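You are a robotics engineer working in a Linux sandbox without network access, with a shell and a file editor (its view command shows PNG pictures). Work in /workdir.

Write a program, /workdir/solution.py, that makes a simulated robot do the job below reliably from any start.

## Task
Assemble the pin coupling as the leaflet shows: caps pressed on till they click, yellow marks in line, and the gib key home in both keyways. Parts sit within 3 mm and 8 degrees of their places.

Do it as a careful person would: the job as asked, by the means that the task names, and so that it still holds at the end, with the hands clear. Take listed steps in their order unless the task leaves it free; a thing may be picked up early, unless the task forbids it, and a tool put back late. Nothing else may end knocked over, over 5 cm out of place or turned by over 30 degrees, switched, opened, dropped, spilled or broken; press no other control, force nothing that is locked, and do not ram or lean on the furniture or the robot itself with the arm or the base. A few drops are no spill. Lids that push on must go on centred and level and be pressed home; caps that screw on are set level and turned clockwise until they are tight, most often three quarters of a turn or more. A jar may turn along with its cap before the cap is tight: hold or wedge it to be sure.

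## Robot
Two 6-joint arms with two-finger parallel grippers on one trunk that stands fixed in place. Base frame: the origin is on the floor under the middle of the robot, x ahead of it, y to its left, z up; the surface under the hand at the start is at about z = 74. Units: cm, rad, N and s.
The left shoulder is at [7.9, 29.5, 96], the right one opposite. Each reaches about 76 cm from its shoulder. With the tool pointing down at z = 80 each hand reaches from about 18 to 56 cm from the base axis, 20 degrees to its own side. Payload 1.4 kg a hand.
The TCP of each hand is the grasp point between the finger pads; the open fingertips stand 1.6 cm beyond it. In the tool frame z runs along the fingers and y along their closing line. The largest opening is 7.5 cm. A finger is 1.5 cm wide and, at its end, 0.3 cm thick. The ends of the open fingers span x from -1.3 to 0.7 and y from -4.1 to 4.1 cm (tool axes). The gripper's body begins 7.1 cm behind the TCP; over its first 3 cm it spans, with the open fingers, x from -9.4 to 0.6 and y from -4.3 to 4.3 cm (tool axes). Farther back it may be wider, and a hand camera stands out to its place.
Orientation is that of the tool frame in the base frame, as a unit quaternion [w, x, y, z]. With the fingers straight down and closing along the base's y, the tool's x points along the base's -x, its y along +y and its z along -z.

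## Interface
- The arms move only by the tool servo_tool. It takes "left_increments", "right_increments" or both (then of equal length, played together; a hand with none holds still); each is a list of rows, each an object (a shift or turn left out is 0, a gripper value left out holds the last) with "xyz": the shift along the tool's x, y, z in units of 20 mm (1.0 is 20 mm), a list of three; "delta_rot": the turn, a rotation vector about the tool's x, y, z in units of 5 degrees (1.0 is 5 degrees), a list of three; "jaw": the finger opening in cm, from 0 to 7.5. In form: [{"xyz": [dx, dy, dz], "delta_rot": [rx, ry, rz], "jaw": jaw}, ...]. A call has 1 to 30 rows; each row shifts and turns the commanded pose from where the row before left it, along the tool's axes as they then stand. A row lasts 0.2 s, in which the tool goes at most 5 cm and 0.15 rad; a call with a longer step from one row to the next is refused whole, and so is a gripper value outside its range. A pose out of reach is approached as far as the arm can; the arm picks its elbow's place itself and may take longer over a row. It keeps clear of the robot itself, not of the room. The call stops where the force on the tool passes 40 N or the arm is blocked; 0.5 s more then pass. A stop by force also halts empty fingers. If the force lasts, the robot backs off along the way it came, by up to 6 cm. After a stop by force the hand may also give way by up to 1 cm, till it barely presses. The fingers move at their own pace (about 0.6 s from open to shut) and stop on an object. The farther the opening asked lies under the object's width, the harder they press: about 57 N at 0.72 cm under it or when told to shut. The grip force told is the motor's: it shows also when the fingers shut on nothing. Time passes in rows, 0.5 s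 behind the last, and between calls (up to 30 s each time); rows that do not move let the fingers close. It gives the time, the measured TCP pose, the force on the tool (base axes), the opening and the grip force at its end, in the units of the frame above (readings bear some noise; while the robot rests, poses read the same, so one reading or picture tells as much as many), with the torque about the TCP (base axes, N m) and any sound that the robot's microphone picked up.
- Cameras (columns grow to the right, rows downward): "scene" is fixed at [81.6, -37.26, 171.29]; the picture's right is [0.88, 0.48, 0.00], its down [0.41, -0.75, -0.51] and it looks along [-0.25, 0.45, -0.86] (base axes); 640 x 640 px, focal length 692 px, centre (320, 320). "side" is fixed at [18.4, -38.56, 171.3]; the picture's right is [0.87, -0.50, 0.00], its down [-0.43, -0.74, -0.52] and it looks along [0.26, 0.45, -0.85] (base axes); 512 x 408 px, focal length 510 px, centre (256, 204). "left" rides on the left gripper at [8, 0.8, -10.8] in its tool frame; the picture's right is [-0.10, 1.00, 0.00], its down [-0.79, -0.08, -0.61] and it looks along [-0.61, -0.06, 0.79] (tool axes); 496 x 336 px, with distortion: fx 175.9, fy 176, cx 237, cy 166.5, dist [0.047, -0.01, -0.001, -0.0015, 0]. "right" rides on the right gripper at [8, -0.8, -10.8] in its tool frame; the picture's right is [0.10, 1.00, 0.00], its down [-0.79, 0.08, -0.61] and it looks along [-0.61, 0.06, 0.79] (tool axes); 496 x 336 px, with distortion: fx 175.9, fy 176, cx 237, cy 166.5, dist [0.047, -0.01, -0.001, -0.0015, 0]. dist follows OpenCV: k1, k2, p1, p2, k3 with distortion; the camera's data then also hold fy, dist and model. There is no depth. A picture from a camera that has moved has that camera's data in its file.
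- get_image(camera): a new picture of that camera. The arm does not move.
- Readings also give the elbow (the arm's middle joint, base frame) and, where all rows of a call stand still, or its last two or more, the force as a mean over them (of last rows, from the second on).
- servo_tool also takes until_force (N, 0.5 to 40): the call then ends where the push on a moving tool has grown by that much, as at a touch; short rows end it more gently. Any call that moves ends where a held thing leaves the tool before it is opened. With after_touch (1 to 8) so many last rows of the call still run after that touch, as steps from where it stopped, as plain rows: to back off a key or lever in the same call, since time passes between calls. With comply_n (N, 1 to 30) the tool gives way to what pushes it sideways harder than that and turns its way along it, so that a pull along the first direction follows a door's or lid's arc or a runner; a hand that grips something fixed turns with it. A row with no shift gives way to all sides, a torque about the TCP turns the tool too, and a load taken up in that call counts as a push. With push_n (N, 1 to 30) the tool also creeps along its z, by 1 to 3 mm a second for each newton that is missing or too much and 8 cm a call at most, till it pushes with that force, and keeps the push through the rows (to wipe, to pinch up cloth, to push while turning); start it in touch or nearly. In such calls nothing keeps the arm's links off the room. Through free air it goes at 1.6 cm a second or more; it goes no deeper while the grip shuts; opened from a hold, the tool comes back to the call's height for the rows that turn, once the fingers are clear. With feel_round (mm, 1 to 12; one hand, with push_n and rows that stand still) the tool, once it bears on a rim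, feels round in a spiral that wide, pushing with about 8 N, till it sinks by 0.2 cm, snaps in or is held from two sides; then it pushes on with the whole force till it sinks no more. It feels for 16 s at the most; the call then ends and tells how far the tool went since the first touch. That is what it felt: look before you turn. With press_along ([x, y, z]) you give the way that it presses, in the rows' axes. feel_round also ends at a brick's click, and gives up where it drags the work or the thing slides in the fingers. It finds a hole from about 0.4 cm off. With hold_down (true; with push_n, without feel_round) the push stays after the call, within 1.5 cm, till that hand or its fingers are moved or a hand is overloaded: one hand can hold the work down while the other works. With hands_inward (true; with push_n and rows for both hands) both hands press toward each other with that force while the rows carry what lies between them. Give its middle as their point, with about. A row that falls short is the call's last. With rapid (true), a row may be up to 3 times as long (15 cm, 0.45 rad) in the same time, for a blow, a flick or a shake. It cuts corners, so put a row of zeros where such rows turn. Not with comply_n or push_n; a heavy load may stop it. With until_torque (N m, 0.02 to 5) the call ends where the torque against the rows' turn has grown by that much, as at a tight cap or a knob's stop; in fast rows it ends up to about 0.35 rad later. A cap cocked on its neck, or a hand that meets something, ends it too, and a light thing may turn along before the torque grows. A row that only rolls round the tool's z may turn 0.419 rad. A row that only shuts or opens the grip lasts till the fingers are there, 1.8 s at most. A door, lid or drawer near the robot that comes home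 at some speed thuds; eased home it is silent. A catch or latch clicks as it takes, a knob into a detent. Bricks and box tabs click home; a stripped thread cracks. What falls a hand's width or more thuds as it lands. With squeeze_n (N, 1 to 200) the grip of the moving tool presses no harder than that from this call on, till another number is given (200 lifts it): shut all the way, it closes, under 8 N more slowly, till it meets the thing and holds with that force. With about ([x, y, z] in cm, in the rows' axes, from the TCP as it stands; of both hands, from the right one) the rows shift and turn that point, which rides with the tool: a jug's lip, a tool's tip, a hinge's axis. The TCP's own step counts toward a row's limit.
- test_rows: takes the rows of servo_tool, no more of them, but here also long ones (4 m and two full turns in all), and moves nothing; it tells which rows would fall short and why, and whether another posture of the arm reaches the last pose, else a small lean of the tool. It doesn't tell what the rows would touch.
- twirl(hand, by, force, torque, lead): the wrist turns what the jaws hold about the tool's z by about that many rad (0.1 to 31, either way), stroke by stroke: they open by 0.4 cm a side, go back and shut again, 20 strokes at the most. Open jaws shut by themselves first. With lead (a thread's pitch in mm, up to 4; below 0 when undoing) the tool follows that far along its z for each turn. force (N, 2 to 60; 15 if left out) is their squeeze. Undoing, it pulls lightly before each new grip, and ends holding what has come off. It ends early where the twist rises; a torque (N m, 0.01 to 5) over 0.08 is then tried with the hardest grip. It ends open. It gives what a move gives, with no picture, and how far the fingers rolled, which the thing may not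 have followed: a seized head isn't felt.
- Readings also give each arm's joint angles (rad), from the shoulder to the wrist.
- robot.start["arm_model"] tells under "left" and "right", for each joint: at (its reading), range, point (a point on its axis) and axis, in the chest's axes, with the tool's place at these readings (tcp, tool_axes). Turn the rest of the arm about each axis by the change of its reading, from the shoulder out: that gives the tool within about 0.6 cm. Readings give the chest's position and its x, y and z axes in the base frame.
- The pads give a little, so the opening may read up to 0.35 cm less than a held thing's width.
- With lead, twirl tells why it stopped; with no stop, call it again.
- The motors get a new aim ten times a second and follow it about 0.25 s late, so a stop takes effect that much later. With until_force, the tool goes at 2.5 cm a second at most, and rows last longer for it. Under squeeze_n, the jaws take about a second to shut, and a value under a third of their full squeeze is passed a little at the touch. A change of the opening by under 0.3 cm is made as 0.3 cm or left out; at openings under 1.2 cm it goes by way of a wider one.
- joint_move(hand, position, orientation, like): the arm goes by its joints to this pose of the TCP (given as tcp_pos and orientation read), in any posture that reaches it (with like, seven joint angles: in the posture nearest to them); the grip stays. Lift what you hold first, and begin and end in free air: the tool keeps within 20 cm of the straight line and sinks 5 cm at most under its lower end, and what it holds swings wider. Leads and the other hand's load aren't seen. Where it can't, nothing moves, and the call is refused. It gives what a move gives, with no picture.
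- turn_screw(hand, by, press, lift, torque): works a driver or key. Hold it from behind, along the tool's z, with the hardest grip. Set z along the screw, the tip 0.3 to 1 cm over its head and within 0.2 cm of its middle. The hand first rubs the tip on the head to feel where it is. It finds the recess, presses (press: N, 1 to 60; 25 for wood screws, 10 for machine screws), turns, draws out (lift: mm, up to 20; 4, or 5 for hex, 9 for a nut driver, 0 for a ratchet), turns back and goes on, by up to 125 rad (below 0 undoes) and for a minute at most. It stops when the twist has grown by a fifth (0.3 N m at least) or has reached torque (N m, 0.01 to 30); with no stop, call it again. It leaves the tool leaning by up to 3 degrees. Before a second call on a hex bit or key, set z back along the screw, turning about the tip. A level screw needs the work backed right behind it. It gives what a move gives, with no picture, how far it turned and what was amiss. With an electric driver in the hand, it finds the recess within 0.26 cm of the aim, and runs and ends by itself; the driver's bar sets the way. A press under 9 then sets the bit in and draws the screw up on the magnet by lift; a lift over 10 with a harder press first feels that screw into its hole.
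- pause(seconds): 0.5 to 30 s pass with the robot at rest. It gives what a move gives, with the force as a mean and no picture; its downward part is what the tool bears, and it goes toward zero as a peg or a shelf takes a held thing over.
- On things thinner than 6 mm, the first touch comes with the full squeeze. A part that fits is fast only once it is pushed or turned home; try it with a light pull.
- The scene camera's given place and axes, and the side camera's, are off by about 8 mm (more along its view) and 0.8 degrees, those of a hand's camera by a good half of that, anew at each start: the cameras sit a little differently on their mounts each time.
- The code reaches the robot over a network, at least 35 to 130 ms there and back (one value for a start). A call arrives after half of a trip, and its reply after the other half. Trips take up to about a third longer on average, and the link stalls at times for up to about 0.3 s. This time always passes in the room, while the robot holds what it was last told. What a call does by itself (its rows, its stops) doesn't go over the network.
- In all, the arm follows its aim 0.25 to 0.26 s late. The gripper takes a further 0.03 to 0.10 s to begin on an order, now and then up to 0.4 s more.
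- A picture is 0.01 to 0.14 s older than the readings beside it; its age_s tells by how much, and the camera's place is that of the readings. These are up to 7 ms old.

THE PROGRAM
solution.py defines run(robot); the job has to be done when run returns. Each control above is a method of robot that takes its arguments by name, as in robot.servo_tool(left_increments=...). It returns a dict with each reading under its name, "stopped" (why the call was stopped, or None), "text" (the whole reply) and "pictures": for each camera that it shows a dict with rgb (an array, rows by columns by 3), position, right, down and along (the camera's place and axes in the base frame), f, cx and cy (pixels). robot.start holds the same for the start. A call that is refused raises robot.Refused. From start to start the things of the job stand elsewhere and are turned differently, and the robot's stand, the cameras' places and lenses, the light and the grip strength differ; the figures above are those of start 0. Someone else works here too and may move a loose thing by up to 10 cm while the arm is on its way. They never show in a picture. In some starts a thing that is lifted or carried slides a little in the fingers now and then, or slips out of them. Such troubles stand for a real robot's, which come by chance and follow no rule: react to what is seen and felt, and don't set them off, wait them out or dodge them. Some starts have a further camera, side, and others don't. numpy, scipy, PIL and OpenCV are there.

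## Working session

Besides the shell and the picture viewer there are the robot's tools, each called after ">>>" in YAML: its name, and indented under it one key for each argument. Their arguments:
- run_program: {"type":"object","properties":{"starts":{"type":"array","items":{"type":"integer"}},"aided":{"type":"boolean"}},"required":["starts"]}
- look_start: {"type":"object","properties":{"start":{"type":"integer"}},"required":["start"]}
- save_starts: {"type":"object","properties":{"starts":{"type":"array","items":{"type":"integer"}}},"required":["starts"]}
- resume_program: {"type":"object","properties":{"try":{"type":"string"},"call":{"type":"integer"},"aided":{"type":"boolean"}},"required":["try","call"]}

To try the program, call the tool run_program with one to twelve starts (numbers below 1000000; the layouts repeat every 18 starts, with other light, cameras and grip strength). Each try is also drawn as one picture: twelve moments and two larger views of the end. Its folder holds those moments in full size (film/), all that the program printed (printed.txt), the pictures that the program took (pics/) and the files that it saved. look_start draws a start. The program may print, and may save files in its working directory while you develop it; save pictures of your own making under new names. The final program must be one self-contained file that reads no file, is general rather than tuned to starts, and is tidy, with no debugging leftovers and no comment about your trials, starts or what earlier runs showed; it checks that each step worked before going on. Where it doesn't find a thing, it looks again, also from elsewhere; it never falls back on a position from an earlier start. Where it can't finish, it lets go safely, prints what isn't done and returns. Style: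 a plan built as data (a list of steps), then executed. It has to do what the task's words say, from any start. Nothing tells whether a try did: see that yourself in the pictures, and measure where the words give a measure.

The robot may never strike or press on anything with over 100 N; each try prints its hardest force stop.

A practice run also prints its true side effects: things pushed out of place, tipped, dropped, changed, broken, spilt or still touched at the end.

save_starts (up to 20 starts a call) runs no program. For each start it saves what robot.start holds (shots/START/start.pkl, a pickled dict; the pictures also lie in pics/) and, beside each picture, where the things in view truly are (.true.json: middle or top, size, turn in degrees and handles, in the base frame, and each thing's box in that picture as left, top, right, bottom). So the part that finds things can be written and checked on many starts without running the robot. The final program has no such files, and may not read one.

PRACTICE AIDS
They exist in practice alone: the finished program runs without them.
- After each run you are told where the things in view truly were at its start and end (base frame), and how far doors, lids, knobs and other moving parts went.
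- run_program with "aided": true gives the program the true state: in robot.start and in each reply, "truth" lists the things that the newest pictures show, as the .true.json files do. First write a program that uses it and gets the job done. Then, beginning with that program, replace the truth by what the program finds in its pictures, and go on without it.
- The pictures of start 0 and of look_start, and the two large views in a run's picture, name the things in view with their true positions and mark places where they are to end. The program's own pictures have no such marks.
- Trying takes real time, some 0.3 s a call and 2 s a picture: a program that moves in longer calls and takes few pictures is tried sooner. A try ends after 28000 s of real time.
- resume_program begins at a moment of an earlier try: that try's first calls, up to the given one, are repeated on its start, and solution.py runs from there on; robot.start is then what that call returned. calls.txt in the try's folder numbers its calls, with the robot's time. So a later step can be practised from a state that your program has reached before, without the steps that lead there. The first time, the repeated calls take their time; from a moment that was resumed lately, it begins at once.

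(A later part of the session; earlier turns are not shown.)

```bash
cd /workdir; cat p/84_lookout.py p/90_plan.py
```

```text
# ---------------------------------------------------------------- looking round

SURVEY = ((0, 0), (10, 18), (8, 40), (-8, 40), (-10, 20), (-24, 18))     # from the lower half, to each hand's own side
WIDE = ((50, 27), (42, 30), (60, 25), (35, 34), (70, 24))     # a camera's dip in degrees and its distance
CLOSE = ((50, 16), (40, 18), (60, 17), (45, 21), (72, 18), (60, 23), (32, 24))
CAMERA_DIP = rad(52.4)     # of a hand's camera with the fingers straight down
SURE_RATE = 0.55
LEAST_EXPOSURE = 0.4     # of a part in a picture that is to tell whether it is there


def way_of(bearing, dip):
    return np.array([math.cos(bearing) * math.cos(dip), math.sin(bearing) * math.cos(dip), -math.sin(dip)])


def looking_at(hand, point, bearing, dip, distance, over, aside):
    """The tool's pose whose camera sees a point along a bearing and dip, that far off the line to the fingers."""
    R = attitude(bearing + aside, CAMERA_DIP + over - dip)
    return pose(point - distance * way_of(bearing, dip) - R @ hand.camera.local[:3, 3], R)


def viewpoint(room, hand, point, bearing, ways):
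    """A free pose from which a hand's camera sees a point along a bearing, or None."""
    for aside, (dip, distance) in product(np.radians([0, 30, -30]), ways):
        T = looking_at(hand, point, bearing, rad(dip), distance, rad(20), aside)
        if hand.leeway_at(angles_of(hand.side, T)) > 0.08 and room.hand_gap(T, 7.5) > 2:
            return T
    return None


class Lookout:
    """Takes the cameras to where they see what is needed."""

    def __init__(self, scene, motion):
        self.scene, self.motion = scene, motion
        self.fixed = [name for name in scene.cameras if name not in scene.hands]

    def first_look(self):
        pictures = self.scene.robot.start["pictures"]
        views = [self.scene.picture(name, pictures[name]) for name in self.fixed + list(self.scene.hands) if name in pictures]
        Search(self.scene, views).find([BASE, UPPER], 2, 9)

    def go(self, hand, T):
        """Takes an empty hand to a viewpoint. Returns whether it got there."""
        if T is None or hand.held:
            return False
        try:
            self.motion.travel(hand, T, jaw=7.5)
        except Trouble:
            return False
        return True

    @contextmanager
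    def album(self):
        """A list for pictures that are kept for a while."""
        kept = []
        try:
            yield kept
        finally:
            for view in kept:
                self.scene.belief.drop(view.frame)

    def search(self, stops, swing=0.0):
        """Looks at some points, each with a hand, and brings the scene up to date."""
        scene = self.scene
        with self.album() as kept:
            kept += [scene.look(name, keep=True) for name in scene.hands if scene.lost]
            scene.lost.clear()
            for hand, point in stops:
                if self.go(hand, viewpoint(Room(scene), hand, point, azimuth(point - root_of(hand.side)) + swing, WIDE)):
                    kept.append(scene.look(hand.name, *scene.near(point, 15), keep=True))
            self.motion.park_both()
            Search(scene, [scene.look(name, *scene.things) for name in self.fixed] + kept).find_all()

    def survey(self, swing=0.0):
        x, y = self.scene.all(BASE)[0].T[:2, 3] if self.scene.all(BASE) else (50, 0)
        self.search([(hand, np.array([x + dx, y + dy * hand.side, TABLE + 2]))
                     for hand in self.scene.hands.values() for dx, dy in SURVEY], swing)

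    def seek_lost(self):
        if self.scene.lost:
            self.search(list(product(self.scene.hands.values(), self.scene.lost)))

    def confirm(self, hand, thing, doubt=0.0):
        """Looks at a part that a hand has come to, and at what stands round it; all may be off by some doubt."""
        scene = self.scene
        near = [other for other in scene.near(thing.middle, 9) if other.state == "loose"]
        for other in near + scene.racks_under(thing):
            if not other.parent:
                other.loosen(level_spread(other.T, doubt, (20 if other.kind is KEY else 4) * doubt, 0, 0.1 * doubt))
        view = scene.look(hand.name, thing, *near)
        rate = view.seen[thing].rate if thing in view.seen else 0.0
        shows = thing.kind.shape.exposure(thing.T, view.eye, scene.placed(thing)) > LEAST_EXPOSURE
        if shows and rate < SURE_RATE and ((not rate and is_upright(thing.T)) or Search(scene, [view], thing).worth()[0] < GOOD_MERIT):
            scene.lose(thing)
            raise Trouble(f"the {thing.kind.name} isn't where it was")
        return view

    def circle(self, thing, point, *bearings):
        """Brings a camera close to a point of a part again and again, along bearings as new as can be. Yields its hand."""
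        room, others, taken, places = Room(self.scene), self.scene.placed(thing), list(bearings), []
        for bearing in np.radians(np.arange(0, 360, 30)):
            ways = sorted(CLOSE, key=lambda way: -round(4 * thing.kind.shape.exposure(thing.T, point - way[1] * way_of(bearing, rad(way[0])), others)))
            poses = [(hand, viewpoint(room, hand, point, bearing, ways)) for hand in self.scene.hands.values()]
            places += [(hand, bearing, T, thing.kind.shape.exposure(thing.T, (T @ hand.camera.local)[:3, 3], others))
                       for hand, T in poses if T is not None]

        def worth(place):
            hand, bearing, T, exposure = place
            return exposure * (0.2 + min([1.8] + [abs(wrap(bearing - other)) for other in taken])) - 0.01 * norm((T - hand.T)[:3, 3])

        while places:
            places.sort(key=worth)
            hand, bearing, T, _ = places.pop()
            if self.go(hand, T):
                taken.append(bearing)
                yield hand

    def inspect(self, thing):
        """Looks closely at a part from three sides and finds anew what it is and how it rests, if it is there."""
        scene, point, found = self.scene, thing.middle, thing
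        with self.album() as kept:
            kept += [scene.look(hand.name, keep=True) for hand in islice(self.circle(thing, point), 3)]
            if kept:
                scene.forget(thing)
                kinds = [kind for kind in scene.lacks(PARTS) if kind.colour in thing.kind.shows]
                search = Search(scene, kept)
                found = search.explain(search.views[0], search.views[0].pixels(search.centred(thing.kind, point)), kinds)
        if found:
            found.checked = True
        else:
            scene.empty.append(point)
        scene.weed()

    def check(self, kind):
        """Inspects the parts of a kind of which it isn't sure how they rest, the likeliest first."""
        while True:
            things = [thing for thing in self.scene.all(kind) if thing.state == "loose" and not thing.checked]
            if not things:
                return
            self.inspect(max(things, key=lambda thing: thing.merit))

    def find_keyway(self, shaft):
        """Looks at a standing shaft from several sides until its keyway shows clearly."""
        scores = np.zeros(len(TURNS))
        for hand in islice(self.circle(shaft, carry(shaft.T, (0, 0, 5.5))), 5):
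            view = self.confirm(hand, shaft, 0.5)
            scores += keyway_scores(view, shaft, self.scene.blockers(view, SHAFT.shape, shaft.T, shaft))
            if scores.max() > scores[abs(wrap(TURNS - TURNS[scores.argmax()])) > rad(25)].max() + 6:
                break
        off = wrap(TURNS[scores.argmax()] - azimuth(shaft.T[:3, 0]))
        if not shaft.turn_known or abs(off) > rad(12):
            shaft.rebase(spun(off))
            shaft.loosen(spread_of(0, 0, 0, 0, 0, 5))
        shaft.turn_known = True

    def watch(self, hand, tool, then):
        """Brings the other hand's camera to where it sees the held part from another side, with the tool at a pose."""
        other, room, part = self.motion.other(hand), Room(self.scene), hand.held
        P, balls = tool @ part.local, balls_at(hand, hand.T, tool, then)
        point = carry(P, part.kind.shape.middle)
        ray = unit(point - (tool @ hand.camera.local)[:3, 3])
        blockers = [(hand.shape, tool), (arm_shape(hand.side, angles_of(hand.side, tool)), pose())] + self.scene.placed(part)

        def worth(eye):
            return part.kind.shape.exposure(P, eye, blockers) * (1.05 - (unit(point - eye) @ ray) ** 2)

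        ways = [(worth(point - 22 * way_of(bearing, dip)), bearing, dip)
                for bearing in np.radians(np.arange(0, 360, 15)) for dip in np.radians([20, 32, 45, 60])]
        options = sorted([(score / distance, bearing, dip, distance) for score, bearing, dip in ways
                          for distance in (17, 20, 24, 29, 35)], reverse=True)
        eye, (right, down, along) = other.camera.T[:3, 3], carry(inv(other.camera.T), point)
        blockers.append((other.shape, other.T))
        present = (abs(right) < along and -0.7 * along < down < 0.2 * along) * worth(eye) / norm(point - eye)
        for score, bearing, dip, distance in options:
            if 0.7 * score <= present:
                return
            for over, aside in np.radians([(12, 35), (12, -35), (24, 0), (24, 25), (24, -25), (0, 42), (0, -42)]):
                T = looking_at(other, point, bearing, dip, distance, over, aside)
                if (other.leeway_at(angles_of(other.side, T)) > 0.08 and balls_gap(balls_at(other, T), balls) > ARM_GAP + 1
                        and fingertips(T) > SAFE_HEIGHT - 1 and room.hand_gap(T, other.width) > TRAVEL_GAP):
                    way = find_way(room, other, hand, T, other.width)
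                    if way:
                        self.motion.play(other, way)
                        return
                    break


# ---------------------------------------------------------------- the plan

@dataclass
class Step:
    name: str
    kind: Kind
    on: str          # the step whose part carries it
    at: tuple        # its place in that part's frame
    rims: tuple      # the rest is as in Seat
    bite: float
    force: float = 0.0
    clicks: bool = False


PINS = list(enumerate(sorted(PIN_PLACES), 1))
PLAN = [
    Step("centring piece", CENTRING, "lower half", (0, 0, FLANGE_TOP - 0.6), (0.6,), 0.35),
    *[Step(f"pin {i}", PIN, "lower half", (*at, FLANGE_TOP - 1.3), (1.3,), 1.0) for i, at in PINS],
    *[Step(f"washer {i}", WASHER, f"pin {i}", (0, 0, 1.8), (2.7,), 1.7) for i, _ in PINS],
    *[Step(f"buffer {i}", BUFFER, f"pin {i}", (0, 0, 2.2), (2.3,), 1.9, 20) for i, _ in PINS],
    *[Step(f"cap {i}", CAP, f"pin {i}", (0, 0, 3.9), (0.6,), 0.45, 25, clicks=True) for i, _ in PINS],
    Step("upper half", UPPER, "lower half", (0, 0, FLANGE_TOP + 1.0), (2.75, 1.5), 1.2),
    Step("shaft", SHAFT, "upper half", (0, 0, 0.6), (2.8,), 2.4),
    Step("gib key", KEY, "upper half", (0, 1.02, HUB_TOP - 2.5), (5.9, 2.5), 2.1, 20),
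]


def find_base(worker):
    worker.lookout.first_look()
    for swing in (0.0, 0.5, -0.5):
        worker.lookout.survey(swing)
        if worker.scene.all(BASE):
            return worker.scene.all(BASE)[0]
    raise GiveUp("the lower half can't be found")


def carry_out(worker, step, done):
    seat = Seat(done[step.on], pose(step.at), step.rims, step.bite, step.force, step.clicks)
    done[step.name] = worker.fit_part(step.kind, seat)


def run(robot):
    worker, done = Worker(robot), {}
    try:
        done["lower half"] = find_base(worker)
        for step in PLAN:
            carry_out(worker, step, done)
    except GiveUp as reason:
        print(reason)
    finally:
        worker.stand_down()
        left = [step.name for step in PLAN if step.name not in done]
        print("Not done: " + ", ".join(left) if left else "The coupling is assembled.")
```

```bash
cd /workdir; cat p/88_work.py
```

```text
# ---------------------------------------------------------------- taking parts and putting them in

LINED_UP = 0.1        # how far beside its seat a part may stand before it is pushed in
HOME = 0.25           # and how far from its place when it is in
PRESS_FORCE = 12.0
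TRIES = 16


def centred(hold, grip):
    """A part's pose in the tool frame once the pads have squared and centred it."""
    R = turn(np.cross(grip[:3, 2], unit(grip[:3, 2] * (Y if hold.endwise else 1 - Y)))) @ grip[:3, :3]
    if hold in KEY.holds:
        face = R[:, abs(R[1]).argmax()]
        R = turn(np.cross(face, np.sign(face[1]) * Y)) @ R
    return pose(carry(grip, hold.pinch) * (1, 0, 1) - R @ hold.pinch, R)


def offset(thing, seat):
    """Where a part's foot stands in a seat's frame."""
    return carry(inv(seat.T), thing.T[:3, 3])


def turn_in(thing, seat):
    return azimuth((inv(seat.T) @ thing.T)[:3, 0])


def has_caught(thing, seat):
    return is_upright(thing.T) and -0.8 < offset(thing, seat)[2] < seat.bite and norm(offset(thing, seat)[:2]) < 0.9


def is_aligned(thing, seat):
    return not thing.kind.keyed or abs(turn_in(thing, seat)) < rad(6)


class Worker:
    def __init__(self, robot):
        self.scene = Scene(robot)
        self.motion = Motion(robot, self.scene)
        self.lookout = Lookout(self.scene, self.motion)
        self.attempt = None     # the hand at work and the pose that it is to go to

    # ---- taking

    def reach_for(self, thing, stance):
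        """Brings the open fingers round a part, looking at it on the way."""
        hand, motion = stance.hand, self.motion

        def tool(height=0.0):
            return steadied(hand, shifted(stance.tool(thing.T), height * Z), Z)

        self.attempt = hand, tool()
        motion.travel(hand, hover_of(hand, tool(), stance.lift), tool(), max(stance.opening, stance.grip.hold.width + 2))
        self.lookout.confirm(hand, thing, 0.6 if is_upright(thing.T) else 0.25)
        motion.line(hand, hover_of(hand, tool(), stance.lift - 0.6), jaw=stance.opening)
        self.lookout.confirm(hand, thing)
        motion.lower(hand, tool(0.3), TOUCH_FORCE + 6, step=0.5)
        for share in (1.0, 0.8, 0.7, 0.7):
            self.scene.look(hand.name, thing)
            miss = (tool() - hand.T)[:3, 3]
            if norm(miss[:2]) < 0.2 and abs(miss[2]) < 0.12:
                break
            motion.line(hand, shifted(tool(), (share - 1) * miss), until_force=TOUCH_FORCE + 6)
        if not thing.depth and 0 < fingertips(tool()) - carry(thing.T, thing.kind.shape.corners)[:, 2].min() < 0.2:
            motion.lower(hand, tool(-0.8), TOUCH_FORCE - 2, step=0.15)
        return norm((hand.T - tool())[:3, 3]) < 0.6

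    def grasp(self, thing, stance):
        hand, hold, kind = stance.hand, stance.grip.hold, thing.kind
        if self.reach_for(thing, stance):
            hand.idle = hand.force
            self.motion.jaw(hand, 0, squeeze_n=kind.squeeze)
        if not -kind.give < hand.width - hold.width < 0.12:
            self.motion.jaw(hand, stance.opening)
            self.motion.rise(hand, 1.0, stance.lift)
            thing.checked = False
            if thing.depth:
                self.scene.lose(thing)
            raise Trouble(f"the fingers missed the {kind.name}")
        thing.rebase(stance.variant)
        slip = (0.08, 1.5) if is_upright(thing.T) else (0.15, 4.0)
        spin = 0.5 + deg(math.sqrt(thing.doubt(hand)[5, 5])) * (kind is not KEY)
        thing.reset(centred(hold, inv(hand.T) @ thing.T), spread_of(0.02, 0.02, 0.02, 0.3, 0.3, spin), hand)
        hand.held, hand.hold, thing.state = thing, hold, "held"
        hand.allow_slip(*slip, 0.05 + 0.05 * hold.width)

    # ---- putting in

    def observe(self, hand, seat, thing):
        """Looks at a part and its seat with the hand's own camera and, at a seat with a rim, with the other's."""
        if hand.held:
            hand.allow_slip(0.015, 0.3)
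        stack = [seat.parent] + self.scene.on(seat.parent) * (seat.parent.kind is PIN) if seat.parent else []
        return [self.scene.look(watcher.name, *stack, thing) for watcher in [hand] + [self.motion.other(hand)] * bool(seat.rims)]

    def line_up(self, hand, seat, tool, rim):
        """Comes down to just over a rim, looking after each step."""
        for height in [1.0] * bool(norm(offset(hand.held, seat)[:2]) > 0.4) + [0.55, 0.5, 0.45]:
            self.motion.line(hand, tool(rim + height), until_force=TOUCH_FORCE + 6)
            self.observe(hand, seat, hand.held)
            if height < 1 and norm(offset(hand.held, seat)[:2]) < LINED_UP:
                break

    def push(self, hand, seat, force, **options):
        self.motion.press(hand, force, seat.T[:3, 2], **options)
        hand.allow_slip(0.05, 1)
        self.observe(hand, seat, hand.held)

    def insert(self, hand, seat, tool, feel):
        """Lowers the held part into a seat, feeling round on a rim if asked to. Returns whether it has caught."""
        thing, last_rim = hand.held, min(seat.rims, default=0.0)
        for rim in seat.rims:
            self.line_up(hand, seat, tool, rim)
        hand.idle = hand.force
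        if seat.parent in self.scene.all(BASE, PIN, UPPER):
            self.scene.begun = [(thing.kind, seat)]
        for force in (TOUCH_FORCE, TOUCH_FORCE + 5):
            self.motion.lower(hand, tool(-1.0), force, up=seat.over(1)[:3, 3] - seat.T[:3, 3])
            hand.allow_slip(0.05, 1)
            self.observe(hand, seat, thing)
            height = (thing.T - seat.T)[2, 3]
            if height < max(seat.bite, HOME) or abs(height - last_rim) < 0.15:
                break
        if seat.rims and not has_caught(thing, seat) and (feel or height < last_rim - 0.15):
            self.push(hand, seat, PRESS_FORCE, feel_round=3)
        return has_caught(thing, seat) or not seat.rims

    def press_home(self, hand, seat):
        clicks, force = self.motion.clicks, max(seat.force, PRESS_FORCE)
        for more in (0, 5) if seat.force or (seat.rims and offset(hand.held, seat)[2] > HOME / 2) else ():
            self.push(hand, seat, force + more)
            if self.motion.clicks > clicks if seat.clicks else offset(hand.held, seat)[2] < HOME / 2:
                break

    def stance_at(self, hand, seat):
        """How a hand can have its part in a seat or, failing that, deep enough to let go of it."""
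        grip, most = Grip(hand.hold, hand.held.local), seat.bite - 0.1 if seat.rims else 1.0
        for care, short in [(care, 0.0) for care in CARES] + [(CARES[-1], most / 2), (CARES[-1], most)]:
            stance = Planner(self.scene, hand.held, care).put(hand, grip, seat, short)
            if stance:
                return stance
        raise Trouble(f"no room to put the {hand.held.kind.name} in as it is held")

    def put(self, hand, seat):
        """Takes the held part to a seat and leaves it there."""
        thing, motion, pushes = hand.held, self.motion, 0

        def tool(height):
            return steadied(hand, seat.over(height) @ stance.variant @ inv(thing.local), thing.local[:3, 3])

        for _ in range(5):
            stance = self.stance_at(hand, seat)
            self.attempt = hand, tool(0)
            motion.travel(hand, hover_of(hand, tool(0), stance.lift), tool(0))
            if seat.rims:
                self.lookout.watch(hand, tool(min(seat.rims)), tool(0))
            self.observe(hand, seat, thing)
            if norm(twist_of(inv(stance.grip.local) @ thing.local) * (1, 1, 1, 3, 3, 0)) > 0.5:
                continue
            if self.insert(hand, seat, tool, feel=pushes > 0):
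                if TILTS[0] - rad(4) < tilt_of(hand.T) < STEEPEST:
                    self.press_home(hand, seat)
                return self.let_go(hand, seat, stance)
            height, pushes = offset(thing, seat)[2], pushes + 1
            motion.rise(hand, seat.depth + 0.4 - height, max(stance.lift - height, 1.0))
            hand.allow_slip(0.05, 1, 0.1)
            if pushes == 2:
                self.scene.shunned.append(self.attempt)
            elif pushes > 2:
                break
        raise Trouble(f"the {thing.kind.name} doesn't go in")

    def let_go(self, hand, seat, stance):
        """Opens the fingers, lifts them clear and looks whether the part has stayed."""
        thing, place = hand.held, seat.turned(turn_in(hand.held, seat))
        if not seat.rims:
            place.local = shifted(place.local, (thing.T - place.T)[:3, 3] * (1, 1, 0))
        if seat.lean:
            self.motion.line(hand, place.leant(0.85).over(0.15) @ inv(thing.local), partly=True, until_force=TOUCH_FORCE + 6)
        hand.held, thing.state = None, "loose"
        self.settle(thing, place.leant())
        if seat.parent in self.scene.all(*RACKS):
            seat.parent.loosen(level_spread(seat.parent.T, 0.1, 0.5, 0, 0))
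        if seat.parent in self.scene.all(PIN):
            seat.parent.loosen(spread_of(0.01, 0.01, 0, PIN.wobble, PIN.wobble, 0))
        self.motion.jaw(hand, stance.opening)
        self.motion.rise(hand, 1.0, stance.lift)
        thing.checked = place.T[2, 2] > 0.99
        if thing.checked and not self.has_stayed(hand, thing, place):
            self.scene.lose(thing)
            raise Trouble(f"the {thing.kind.name} hasn't stayed in its place")
        if thing.checked and thing.kind is SHAFT:
            self.lookout.find_keyway(thing)

    def settle(self, thing, place):
        """Takes a part to be at rest in a place."""
        room = deg(place.lean) / 6
        spread = level_spread(place.T, 0.03 * (1 + room) if place.rims else 0.5, 2 + room, thing.kind.wobble + room, 0.12)
        thing.reset(place.local, spread, place.parent)
        thing.depth = place.depth

    def has_stayed(self, hand, thing, place):
        """Whether a part shows in its place from two sides."""
        own, *others = views = self.observe(hand, place, thing)
        merit = self.judge(views, thing, place)
        if merit > CLEAR_MERIT and all(Search(self.scene, [view], thing).worth()[0] > GOOD_MERIT for view in others):
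            return True
        for viewer in islice(self.lookout.circle(thing, thing.middle, azimuth(thing.middle - own.eye)), 2):
            merit = self.judge([self.scene.look(viewer.name, thing)], thing, place)
            if merit > CLEAR_MERIT:
                break
        return merit > DOUBTFUL_MERIT

    def judge(self, views, thing, place):
        """How well some pictures bear out a part in its place, or else leaning, higher up or turned; it is taken to be there."""
        search = Search(self.scene, views, thing)
        merit = search.worth()[0]
        others = place.leanings() + (place.heights() if merit < SURE_MERIT else [])
        others += [place.turned(quarter * math.pi / 2) for quarter in (1, 2, 3) if thing.kind.mark]
        rival, other = search.best_of(thing.kind, others)
        if rival > max(merit + 0.15, CLEAR_MERIT):
            self.settle(thing, other)
            return rival
        return merit

    def set_down(self, hand):
        """Stands or lays the held part where there is room for it."""
        planner, grip = Planner(self.scene, hand.held), Grip(hand.hold, hand.held.local)
        on_table = [place for place in planner.stands(anyhow=True) if not place.rims]
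        for places, short in ((planner.stands(), 0.0), (planner.beds(), 0.0), (on_table + planner.beds(), 1.0)):
            for place in places:
                stance = planner.put(hand, grip, place, short)
                if stance and self.scene.failures(hand, stance.tool(place.T)) < 0.5:
                    return self.put(hand, place)
        raise GiveUp(f"no place for the {hand.held.kind.name}")

    # ---- whole steps

    def choose(self, kind, seat):
        """A loose part of a kind and its route to a seat. One that lies goes first, while there is most room."""
        scene = self.scene
        self.lookout.check(kind)

        def rank(choice):
            care, thing = choice
            return scene.doubts(thing), care == CARES[-1], is_upright(thing.T), -care, norm(thing.middle - seat.T[:3, 3])

        for care, thing in sorted(product(CARES, [thing for thing in scene.all(kind) if thing.state == "loose"]), key=rank):
            if not thing.turn_known and is_upright(thing.T):
                self.lookout.find_keyway(thing)
            route = Planner(self.scene, thing, care).route(seat)
            if route.pick:
                return thing, route
        return None, None

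    def bring(self, thing, route):
        stance = route.pick
        self.grasp(thing, stance)
        self.motion.rise(stance.hand, thing.depth + 0.4, thing.depth + 2, thing.T[:3, 2] if thing.depth else Z)
        self.scene.look(stance.hand.name, thing)
        self.put(stance.hand, route.seat)

    def press_again(self, thing, seat):
        """Grips a part that has caught in its seat anew and presses it on."""
        planner = Planner(self.scene, thing, 0.5)
        stance = next((pick for pick in planner.picks(thing.T, thing.depth) if planner.put(pick.hand, pick.grip, seat)), None)
        if not stance:
            raise Trouble(f"no room to press the {thing.kind.name} on")
        self.grasp(thing, stance)
        self.press_home(stance.hand, replace(seat, force=max(seat.force, PRESS_FORCE)))
        self.let_go(stance.hand, seat, replace(stance, lift=max(stance.lift, seat.depth + 1.2)))

    def free_hands(self):
        for hand in self.scene.hands.values():
            if hand.held:
                self.set_down(hand)

    def fit_part(self, kind, seat):
        """Brings a part of a kind home in a seat and returns it."""
        clicks, presses, swings = self.motion.clicks, 0, [0.0, 0.5, -0.5]
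        self.scene.shunned, self.scene.begun, self.scene.empty = [], [], []
        for _ in range(TRIES):
            try:
                self.attempt = None
                self.free_hands()
                self.lookout.seek_lost()
                thing = next((thing for thing in self.scene.all(kind) if has_caught(thing, seat)), None)
                if thing and not thing.turn_known:
                    self.lookout.find_keyway(thing)
                if thing and is_aligned(thing, seat):
                    if norm(offset(thing, seat)) < HOME and (not seat.clicks or self.motion.clicks > clicks or presses > 1):
                        thing.state = "seated"
                        thing.attach(seat.parent)
                        return thing
                    presses += 1
                    self.press_again(thing, seat)
                    continue
                thing, route = self.choose(kind, seat)
                if thing and (self.scene.doubts(thing) + len(swings) < 5 or not swings):
                    self.bring(thing, route)
                elif swings:
                    self.lookout.survey(swings.pop(0))
                else:
                    raise GiveUp(f"no {kind.name} can be found or reached")
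            except GiveUp:
                raise
            except Exception as trouble:
                print(trouble)
                self.scene.shunned += [self.attempt] * bool(self.attempt)
        raise GiveUp(f"the {kind.name} could not be put in")

    def stand_down(self):
        """Lets go of what is held, over the table if there is no better place, and draws both hands back."""
        for action in (self.free_hands, self.free_hands, self.lay_down, self.motion.park_both):
            try:
                action()
            except (Trouble, GiveUp) as trouble:
                print(trouble)

    def lay_down(self):
        for hand in self.scene.hands.values():
            if hand.held:
                self.motion.lower(hand, shifted(hand.T, (TABLE - fingertips(hand.T)) * Z), TOUCH_FORCE, step=0.5)
                self.scene.forget(hand.held)
                hand.held = None
                self.motion.jaw(hand, hand.width + 1.5)
                self.motion.rise(hand, 4.0, 6.0)
```

```bash
cd /workdir; cat p/70_scene.py; sed -n 1,240p p/72_search.py
```

```text
# ---------------------------------------------------------------- the scene

FAIR_RATE, GOOD_RATE, FINGER_RATE, MOST_SURPRISE = 0.23, 0.35, 0.6, 30
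POOR_MERIT, DOUBTFUL_MERIT, LEAST_MERIT, GOOD_MERIT = 0.6, 0.75, 0.9, 1.0
CLEAR_MERIT, FAIR_MERIT, SURE_MERIT = 1.15, 1.25, 1.7


class Scene:
    """The things and the hands, kept up to date from pictures."""

    def __init__(self, robot):
        self.robot, self.belief, self.things, self.table_colours = robot, Belief(), [], {}
        self.ends = (-56.0, 56.0)     # how far the table is known to go to the right and to the left
        self.edge = np.float32([(15, -70), (90, -70), (90, 70), (15, 70)])
        self.bare = np.zeros((0, 3))  # points at which the table's top was seen
        self.lost = []                # and near which parts went missing
        self.upset = False            # whether any has so far
        self.empty = []               # points at which a close look showed no part
        self.shunned = []             # hands and tool poses with which the present step went wrong
        self.begun = []               # kinds and seats: where that step may have left a part
        self.hands = {name: Hand(self.belief, name, robot.start) for name in SIDES}
        self.cameras = {name: hand.camera for name, hand in self.hands.items()}
        for name, picture in robot.start["pictures"].items():
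            if name not in self.cameras:
                axes = Rotation.from_matrix(np.c_[picture["right"], picture["down"], picture["along"]])
                self.cameras[name] = Frame(self.belief, pose(picture["position"], axes.as_matrix()),
                                           spread_of(0.7, 0.7, 1.3, 0.7, 0.7, 0.7))

    def all(self, *kinds):
        return [thing for thing in self.things if thing.kind in kinds]

    def doubts(self, thing):
        """How many reasons there are not to count on a thing."""
        troubles = sum(norm(T[:3, 3] - thing.middle) < 3 for _, T in self.shunned) * (thing.state == "loose")
        return 0 if thing.state in ("held", "seated") else troubles + (not thing.is_sure)

    def lacks(self, kinds):
        return [kind for kind in kinds if sum(not self.doubts(thing) for thing in self.all(kind)) < kind.count]

    def add(self, kind, local, spread, parent=None):
        self.things.append(Thing(self.belief, kind, local, spread, parent))
        return self.things[-1]

    def on(self, thing):
        return [other for other in self.things if other.parent is thing]

    def forget(self, thing):
        for other in self.on(thing):
            other.attach(None)
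        self.things.remove(thing)
        self.belief.drop(thing)

    def weed(self):
        """Forgets what is in doubt of the kinds of which enough are known."""
        for thing in [thing for thing in self.things if thing.state == "loose" and not thing.is_sure and not self.lacks([thing.kind])]:
            self.forget(thing)

    def racks_under(self, thing):
        return [rack for rack in self.all(*RACKS) if rack.kind.shape.distance(carry(inv(rack.T), [thing.T[:3, 3]]))[0] < 0.5]

    def lose(self, thing):
        """Forgets a part that isn't where it was, with the rack that it stood in and all that is on that."""
        racks = set(self.racks_under(thing))
        self.lost.append(np.r_[thing.middle[:2], TABLE + 1])
        self.upset = True
        for other in [other for other in self.things if other is thing or racks & set(self.racks_under(other))]:
            self.forget(other)

    def failures(self, hand, T):
        """How often the present step has gone wrong with a hand about a pose."""
        return sum(math.exp(-norm((T - there)[:3, 3] / 4) ** 2 - norm((T - there)[:3, :3] / 0.5) ** 2)
                   for who, there in self.shunned if who is hand)

    def inland(self, point):
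        """How far a point is within the table's edge."""
        return cv2.pointPolygonTest(self.edge, point[:2].tolist(), True)

    def ground_at(self, point):
        """The height of the large things' top at a point."""
        heights = [TABLE]
        for thing in self.all(UPPER, *FIXTURES):
            over = carry(inv(thing.T), [[*point[:2], TABLE + 50]])
            for solid in thing.kind.shape.solids:
                near, far = solid.span(over, -Z[None], 0)
                heights += [TABLE + 50 - near[0]] * bool(far[0] > near[0])
        return max(heights)

    def grounds(self, view, uv, height):
        """The heights of the surfaces on which a thing may stand whose middle, that high over them, shows there."""
        levels = TABLE + np.array([0, PLATE_TOP, 1.17, 1.4, 2.0, FLANGE_TOP, FLANGE_TOP + 2.4])
        return [z for z in levels if any(abs(self.ground_at(p) - z) < 0.11 for p in view.on_plane(uv + disc(3, 3), z + height))]

    def placed(self, but=None):
        return [(thing.kind.shape, thing.T) for thing in self.things if thing is not but]

    def picture(self, camera, picture=None, keep=False):
        """Takes a picture. One to keep gets a frame of its own, which stays when the hand moves on."""
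        frame = self.cameras[camera]
        view = View(picture or self.robot.get_image(camera=camera)["pictures"][camera], frame.copy() if keep else frame)
        shapes = [(hand.shape, hand.T) for hand in self.hands.values()]
        shapes += [(arm_shape(hand.side, hand.true_q), pose()) for name, hand in self.hands.items() if name != camera]
        view.robot = [(shape, inv(view.frame.T) @ T) for shape, T in shapes]
        view.balance(view.paint(shapes + self.placed(), 4), self.table_colours.setdefault(camera, []))
        return view

    def blockers(self, view, shape, T, but=None):
        return view.before(shape, T, self.placed(but) + view.robot_shapes())

    def sight(self, view, thing, spread=None):
        """Fits a thing in a picture, within its doubt or a smaller spread, and learns from the fit if it is sound."""
        shape, A = thing.kind.shape, thing.rates_from(view.frame)
        fit = view.fit(shape, thing.T, A @ self.belief.P @ A.T if spread is None else spread, self.blockers(view, shape, thing.T, thing))
        if fit and fit.rate > (GOOD_RATE if fit.loose else FAIR_RATE) and fit.surprise < MOST_SURPRISE:
            self.belief.absorb(A, fit.H, fit.g)
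            view.seen[thing] = fit
        return view.seen.get(thing)

    def sight_fingers(self, view, hand):
        """Learns where a hand's camera sits from its fingers, which at first may be well nearer or farther than told."""
        A = hand.rates_from(view.frame)
        starts = [shifted(hand.T, far * view.frame.T[:3, 2]) for far in ([0] if hand.finger_looks else np.arange(-2.4, 2, 0.6))]
        fits = [(view.fit(hand.shape, T, A @ self.belief.P @ A.T, []), T) for T in starts]
        rate, fit, T = max([(fit.rate, fit, T) for fit, T in fits if fit], key=first, default=(0, None, None))
        if rate > FINGER_RATE:
            self.belief.absorb(A, fit.H, fit.g + fit.H @ twist_of(inv(hand.T) @ T))
            hand.finger_looks += 1

    def mind_slide(self, view, hand):
        """Lets the held part slide up or down in the fingers if the hand's picture fits that clearly better."""
        thing, shape, slide = hand.held, hand.held.kind.shape, level_spread(hand.held.T, 0.05, 0.5, 0.5, 0.4)
        blockers, spread = self.blockers(view, shape, thing.T, thing), thing.doubt(view.frame)
        stayed, slid = (view.fit(shape, thing.T, spread + more, blockers) for more in (0, slide))
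        if stayed and slid and slid.rate > max(GOOD_RATE, stayed.rate + 0.15):
            thing.loosen(slide)
            hand.allow_slip(0.05, 1, 0.1)
            return True
        return False

    def near(self, point, reach):
        return [thing for thing in self.things if thing.kind.holds and norm(thing.middle - point) < reach]

    def learn(self, view, hand, wanted):
        if hand and not hand.held and hand.width > 1.2 and hand.finger_looks < 16:
            self.sight_fingers(view, hand)
        if hand and hand.held:
            self.mind_slide(view, hand)
        for thing in dict.fromkeys(self.all(BASE) + self.all(UPPER, *FIXTURES) + list(wanted)):
            if view.shows(view.pixels(carry(thing.T, thing.kind.shape.corners))).any():
                self.sight(view, thing)
        view.amiss = not view.seen and any(view.outline(BASE.shape, base.T, self.blockers(view, BASE.shape, base.T, base), 3.0).share > 0.25
                                           for base in self.all(BASE))

    def look(self, camera, *wanted, keep=False, again=True):
        """Takes a picture and learns from the large things in it and from the wanted ones."""
        view = self.picture(camera, keep=keep)
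        self.learn(view, self.hands.get(camera), wanted)
        if not (view.amiss and again):
            return view
        if keep:
            self.belief.drop(view.frame)
        self.robot.pause(seconds=2.0)
        return self.look(camera, *wanted, keep=keep, again=False)


# ---------------------------------------------------------------- finding things

NOTHING = 0.0, None, None, None
SNUG = spread_of(0.1, 0.1, 0.1, 1, 1, 1)
LEAST_FILL = 0.2
CLOSE_WORTH = 1.5     # of closeness against merit, in telling one pose of a part from another
TURNS = np.radians(np.arange(0, 360, 4))
GRID = np.stack(np.meshgrid(np.arange(10, 110), np.arange(-90, 90), TABLE, indexing="ij"), -1)[:, :, 0]


def best_match(plan, inner, outer, yaws):
    """How well and where on a map of the GRID one box stands out from a larger one; each has a middle x and half sizes."""
    x, y = np.mgrid[-30:31, -30:31].astype(np.float32)
    found = []
    for yaw in np.radians(yaws):
        u, v = x * math.cos(yaw) + y * math.sin(yaw), y * math.cos(yaw) - x * math.sin(yaw)
        under, around = (ramp(length - abs(u - at), -0.5, 0.5) * ramp(width - abs(v), -0.5, 0.5) for at, length, width in (inner, outer))
        around -= under
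        match = cv2.filter2D(plan, -1, under / under.sum() - around / around.sum(), borderType=cv2.BORDER_CONSTANT)
        found.append((match.max(), pose(GRID[np.unravel_index(match.argmax(), match.shape)], turn(yaw * Z))))
    return max(found, key=first)


def resting(kind, middle, ground, *angles):
    """The pose of a thing on the ground with its middle over a point, at a roll, tilt and yaw in degrees."""
    R = Rotation.from_euler("zyz", angles, degrees=True).as_matrix()
    return pose(np.r_[(middle - R @ kind.shape.middle)[:2], ground - (kind.shape.corners @ R[2]).min()], R)


def is_upright(T):
    return T[2, 2] > math.cos(rad(28))


def lies_flat(kind, T):
    return min(abs(deg(angle_between(T[:3, 2], Z)) - abs(tilt)) for tilt in kind.rests) < 0.6


def rarity(kind, T):
    """The merit by which a pose has to be better than an upright one to be taken instead."""
    return 0.06 * (T[2, 2] < 0.99) + 0.1 * (not lies_flat(kind, T))


@dataclass(eq=False)
class Seat:
    """A place for a part: a pose in a parent frame."""
    parent: Frame
    local: np.ndarray
    rims: tuple = ()       # how high over its place the part is at each rim that it passes on its way in
    bite: float = 0.0      # and when it has caught, so that it may be pressed
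    force: float = 0.0     # with which it has to be pressed home
    clicks: bool = False
    lean: float = 0.0      # by which the part has room to lean in it

    @property
    def T(self):
        return self.parent.T @ self.local if self.parent else self.local

    @property
    def depth(self):
        return max(self.rims, default=0.0)

    def over(self, height):
        return self.T @ pose(height * Z) if self.rims else shifted(self.T, height * Z)

    def turned(self, angle):
        return replace(self, local=self.local @ spun(angle))

    def leant(self, share=1.0):
        """The place of a part that leans back by a share of its room. Leaning forward, the key is hard to grip."""
        pivot = pose(self.depth / 2 * Z)
        return replace(self, local=self.local @ pivot @ pose(R=turn(share * self.lean * X)) @ inv(pivot))

    def leanings(self):
        return [self.leant(share) for share in ((1, 0, -1) if self.lean else (0,))]

    def heights(self):
        """The places of a part that has stuck on its way in."""
        return [replace(self, local=self.local @ pose(height * Z), rims=(max(self.depth - height, 0.0),))
                for height in np.arange(0.4, self.depth + 0.1, 0.2)]


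def sockets_for(scene, kind, but=None):
    """The free places in the racks where such a part can stand."""
    seats = [Seat(rack, pose((x, 0, z)), (depth,), depth - 0.3, lean=rad(leans[kind.name]))
             for rack in scene.all(*RACKS) for x, z, depth, leans in rack.kind.sockets if kind.name in leans]
    return [seat for seat in seats if set(scene.near(carry(seat.T, kind.shape.middle), 1.5)) <= {but}]


def keyway_scores(view, shaft, blockers):
    """For each of the TURNS of a shaft that was fitted in a picture, how much of its keyway then shows."""
    T = view.shown(view.seen[shaft])
    T = T @ spun(-azimuth(T[:3, 0]))
    plain, scores = view.outline(PLAIN_SHAFT, T, blockers, 0.7), np.zeros(len(TURNS))
    top = plain.points[:, 2] > 6.1
    for i, angle in enumerate(TURNS if top.sum() >= 8 else ()):
        line = view.outline(KEYWAY, T @ spun(angle), blockers, 0.8)
        if len(line.uv):
            own = ((cdist(line.uv, plain.uv) > 1.5) | (abs(line.normals @ plain.normals.T) < 0.8)).all(1)
            scores[i] = 0.8 * (view.support(line) - 0.25) @ (own * np.where(line.points[:, 2] > 6.19, 1, 0.1))
        rim, gap = view.support(plain)[top], unit(plain.points[top, :2]) @ spun(angle)[:2, 1] > 0.955
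        scores[i] += 0.7 * (rim.mean() - rim[gap]).sum()
    return scores


class Volume:
    """The space round a point over some ground: how surely pictures show a part's colour there, and the room that it has."""

    def __init__(self, search, kind, point, ground):
        self.kind, self.point, self.ground, self.step = kind, point, ground, 0.07 * (1 + kind.shape.radius)
        self.corner = np.r_[point[:2] - 22 * self.step, ground - 0.3]
        grid = self.corner + self.step * np.moveaxis(np.mgrid[:45, :45, :24], 0, -1)
        self.votes = search.votes(kind, grid.reshape(-1, 45, 3)).reshape(grid.shape[:3])
        self.gaps = search.gaps(grid.reshape(-1, 3)).reshape(grid.shape[:3])
        self.points = np.vstack([kind.shape.skin, kind.shape.core[:len(kind.shape.skin)]]) - kind.shape.middle

    def fill(self, middles, turns, leaning=False):
        """How well the part fills what the pictures show, up to 1, for some places of its middle and turns."""
        at = np.moveaxis(middles[:, None] + self.points @ turns.transpose(0, 2, 1) - self.corner, -1, 0) / self.step
        gap = map_coordinates(self.gaps, at, order=1, cval=4).min(1)
        return map_coordinates(self.votes, at, order=1, cval=-1).mean(1) - np.maximum(-0.1 - gap, 0) - leaning * np.maximum(gap, 0)

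    def placed(self, rows):
        """The middles and turns for rows of x, y, roll, tilt and yaw."""
        turns = Rotation.from_euler("zyz", rows[:, 2:], degrees=True).as_matrix()
        return np.c_[rows[:, :2], self.ground + ((self.kind.shape.middle - self.kind.shape.corners) @ turns[:, 2].T).max(0)], turns

    def climb(self, start, spread, tries):
        """The row about a start that fills best."""
        rng, fine = np.random.default_rng(0), np.minimum(spread, (0.5, 0.5, 0, 12, 25))
        rows = start + rng.normal(size=(tries, 5)) * spread
        for share in (0.6, 0.35, 0.2, 0.1, 0):
            best = rows[np.argsort(-self.fill(*self.placed(rows), spread[3] > 0))[:12]]
            rows = np.vstack([best, np.repeat(best, 12, 0) + share * fine * rng.normal(size=(144, 5))])
        return best[0]

    def poses(self):
        """The best poses for each way to rest or to lean, with either end ahead."""
        kind, wide = self.kind, 0.4 * self.kind.shape.radius + 0.2
        for roll, tilt, leaning in product(kind.rolls, kind.rests, (0, 1) if self.gaps[11:-11, 11:-11, 3:].min() < 0.5 else (0,)):
            rows = [self.climb(np.r_[self.point[:2], roll, tilt, 0], (wide, wide, 0, 20 * leaning, 180 * bool(tilt % 180 or leaning)), 1200)]
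            if tilt % 180 and not kind.two_way:
                other_end = np.r_[rows[0][:3], 180 - rows[0][3] if leaning else tilt, rows[0][4] + 180]
                rows.append(self.climb(other_end, (0.4, 0.4, 0, 8 * leaning, 8), 200))
            for middle, R in zip(*self.placed(np.array(rows))):
                yield pose(middle - R @ kind.shape.middle, R)


class Search:
    """Finds what is missing from the scene in some pictures. A thing that is in question counts as missing."""

    def __init__(self, scene, views, in_question=None):
        self.scene, self.thing, self.masks = scene, in_question, {}
        self.views = [view for view in views if not view.amiss] or views

    @property
    def known(self):
        return [thing for thing in self.scene.things if thing is not self.thing]

    def blockers(self, view, kind, T):
        return self.scene.blockers(view, kind.shape, T, self.thing)

    def gaps(self, points):
        """How far each of some points is from the known things."""
        middle = points.mean(0)
        reach = norm(points - middle, axis=1).max() + 4
        return np.min([np.full(len(points), 4.0)] + [thing.kind.shape.distance(carry(inv(thing.T), points))
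                      for thing in self.known if norm(thing.middle - middle) < thing.kind.shape.radius + reach], axis=0)

    def can_rest(self, kind, T):
        """Whether such a thing at T is on the table, keeps out of the known things, and has one to lean on if it leans."""
        gap = self.gaps(carry(T, kind.shape.core)).min()
        return self.scene.inland(carry(T, kind.shape.middle)) > 1 and -0.3 < gap < (math.inf if lies_flat(kind, T) else 0.9)

    def cover(self, view, things, robot=False):
        """The mask of some things, and of the robot."""
        key = view, robot, self.scene.belief.stamp, *things
        if key not in self.masks:
            placed = [(thing.kind.shape, thing.T) for thing in things] + view.robot_shapes() * robot
            self.masks = dict(list(self.masks.items())[-60:] + [(key, view.paint(placed, 2) * np.int16(ONE))])
        return self.masks[key]

    def unexplained(self, view, uv):
        """How surely some pixels show something that isn't known yet."""
        return view.read(view.colours["any"], uv) * (1 - view.read(self.cover(view, self.scene.things, True), uv))

    def alike(self, view, kind):
        """The mask of the known things on which a kind's colour shows."""
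        return self.cover(view, [thing for thing in self.known if kind.colour in thing.kind.shows])

    def votes(self, kind, points):
        """How surely the nearest pictures show an unknown thing of a kind's colour at some rows of points, from -1 to 1."""
        middle, votes = points.mean((0, 1)), np.zeros(points.shape[:2])
        views = sorted((view for view in self.views if view.shows(view.pixels(middle))), key=lambda view: -view.scale(middle))[:6]
        for view in views:
            uv, reach = view.pixels(points), norm(points - middle, axis=2).max()
            vote = (2 * view.read(view.colours[kind.colour], uv) - 1) * (1 - view.read(self.alike(view, kind), uv)) * view.shows(uv)
            behind = view.read(self.cover(view, self.known, True), uv) * vote != 0
            vote[behind] *= view.sees(points[behind], [(shape, T) for shape, T in self.scene.placed(self.thing) + view.robot_shapes()
                                                       if shape.may_hide(T, view.eye, middle, reach)])
            votes += vote * view.scale(middle) / sum(view.scale(middle) for view in views)
        return votes

    def spots(self, view, colour, covers, thinnest, thickest):
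        """The middles of patches of a colour, beside some things, whose half widths lie in a range."""
        mask = (view.colours[colour] - self.cover(view, covers, True) > ONE / 2).astype(np.uint8)
        _, labels, stats, _ = cv2.connectedComponentsWithStats(1 - mask, connectivity=4)
        depth = cv2.distanceTransform(mask | (stats[labels, 4] < 300), cv2.DIST_L2, 5)
        depth = cv2.GaussianBlur(depth, (0, 0), 0.8)
        uv = np.argwhere((depth >= cv2.dilate(depth, np.ones((7, 7)))) & (depth > 1))[:, ::-1]
        found, around = [], np.linspace(0, 2 * math.pi, 24, endpoint=False)
        for u, v in sorted(uv, key=lambda at: -depth[at[1], at[0]]):
            p = view.on_plane((u, v), TABLE + 1)[0]
            half = depth[v, u] / view.scale(p)
            rim = (u, v) + (2 * depth[v, u] + 3) * np.c_[np.cos(around), np.sin(around)]
            if (self.scene.inland(p) > 0 and thinnest < half < thickest
                    and view.read(view.colours[colour], rim).min() < 0.3
                    and all(math.hypot(u - a, v - b) > 2.5 * depth[b, a] for a, b in found)):
                found.append((u, v))
                yield np.array([u, v], float), half

    def merit(self, view, kind, T, fit=None):
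        """How well a picture bears out such a thing at T, from about 0 to 2, and how much that counts."""
        shape, shown = kind.shape, view.shown(fit) if fit else T
        blockers = self.blockers(view, kind, T)
        line = view.outline(shape, T, blockers, 2.0, shown)
        core = view.pixels(carry(shown, shape.core[view.sees(carry(T, shape.core), blockers)]))
        if len(line.uv) < 8 or len(core) < 15:
            return 0.0, 0.0
        share = {name: view.read(colour, core).mean() for name, colour in view.colours.items()}
        fill = ramp(max(share["any"], share["dull"] * (kind is KEY)), 0.1, 0.7) * ramp(share[kind.colour], 0.05, 0.35)
        hull = cv2.convexHull(view.pixels(carry(shown, shape.corners)).astype(np.float32))[:, 0]
        rim = np.vstack([hull + s * (np.roll(hull, 1, 0) - hull) for s in (0.17, 0.5, 0.83)])
        lengths = np.tile(norm(np.roll(hull, 1, 0) - hull, axis=1), 3)
        out = np.tile(unit(hull - np.roll(hull, 1, 0))[:, ::-1] * (1, -1), (3, 1))
        halo = self.unexplained(view, rim + 3 * out) @ lengths / lengths.sum()
        if kind.colour == "grey":
            warmth, around = (view.read(view.colours["warmth"], uv) for uv in (core, rim + 4 * out))
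            warmer = ramp(np.median(warmth) - max(np.percentile(around, 35), -0.04), 0.04, 0.13)
```

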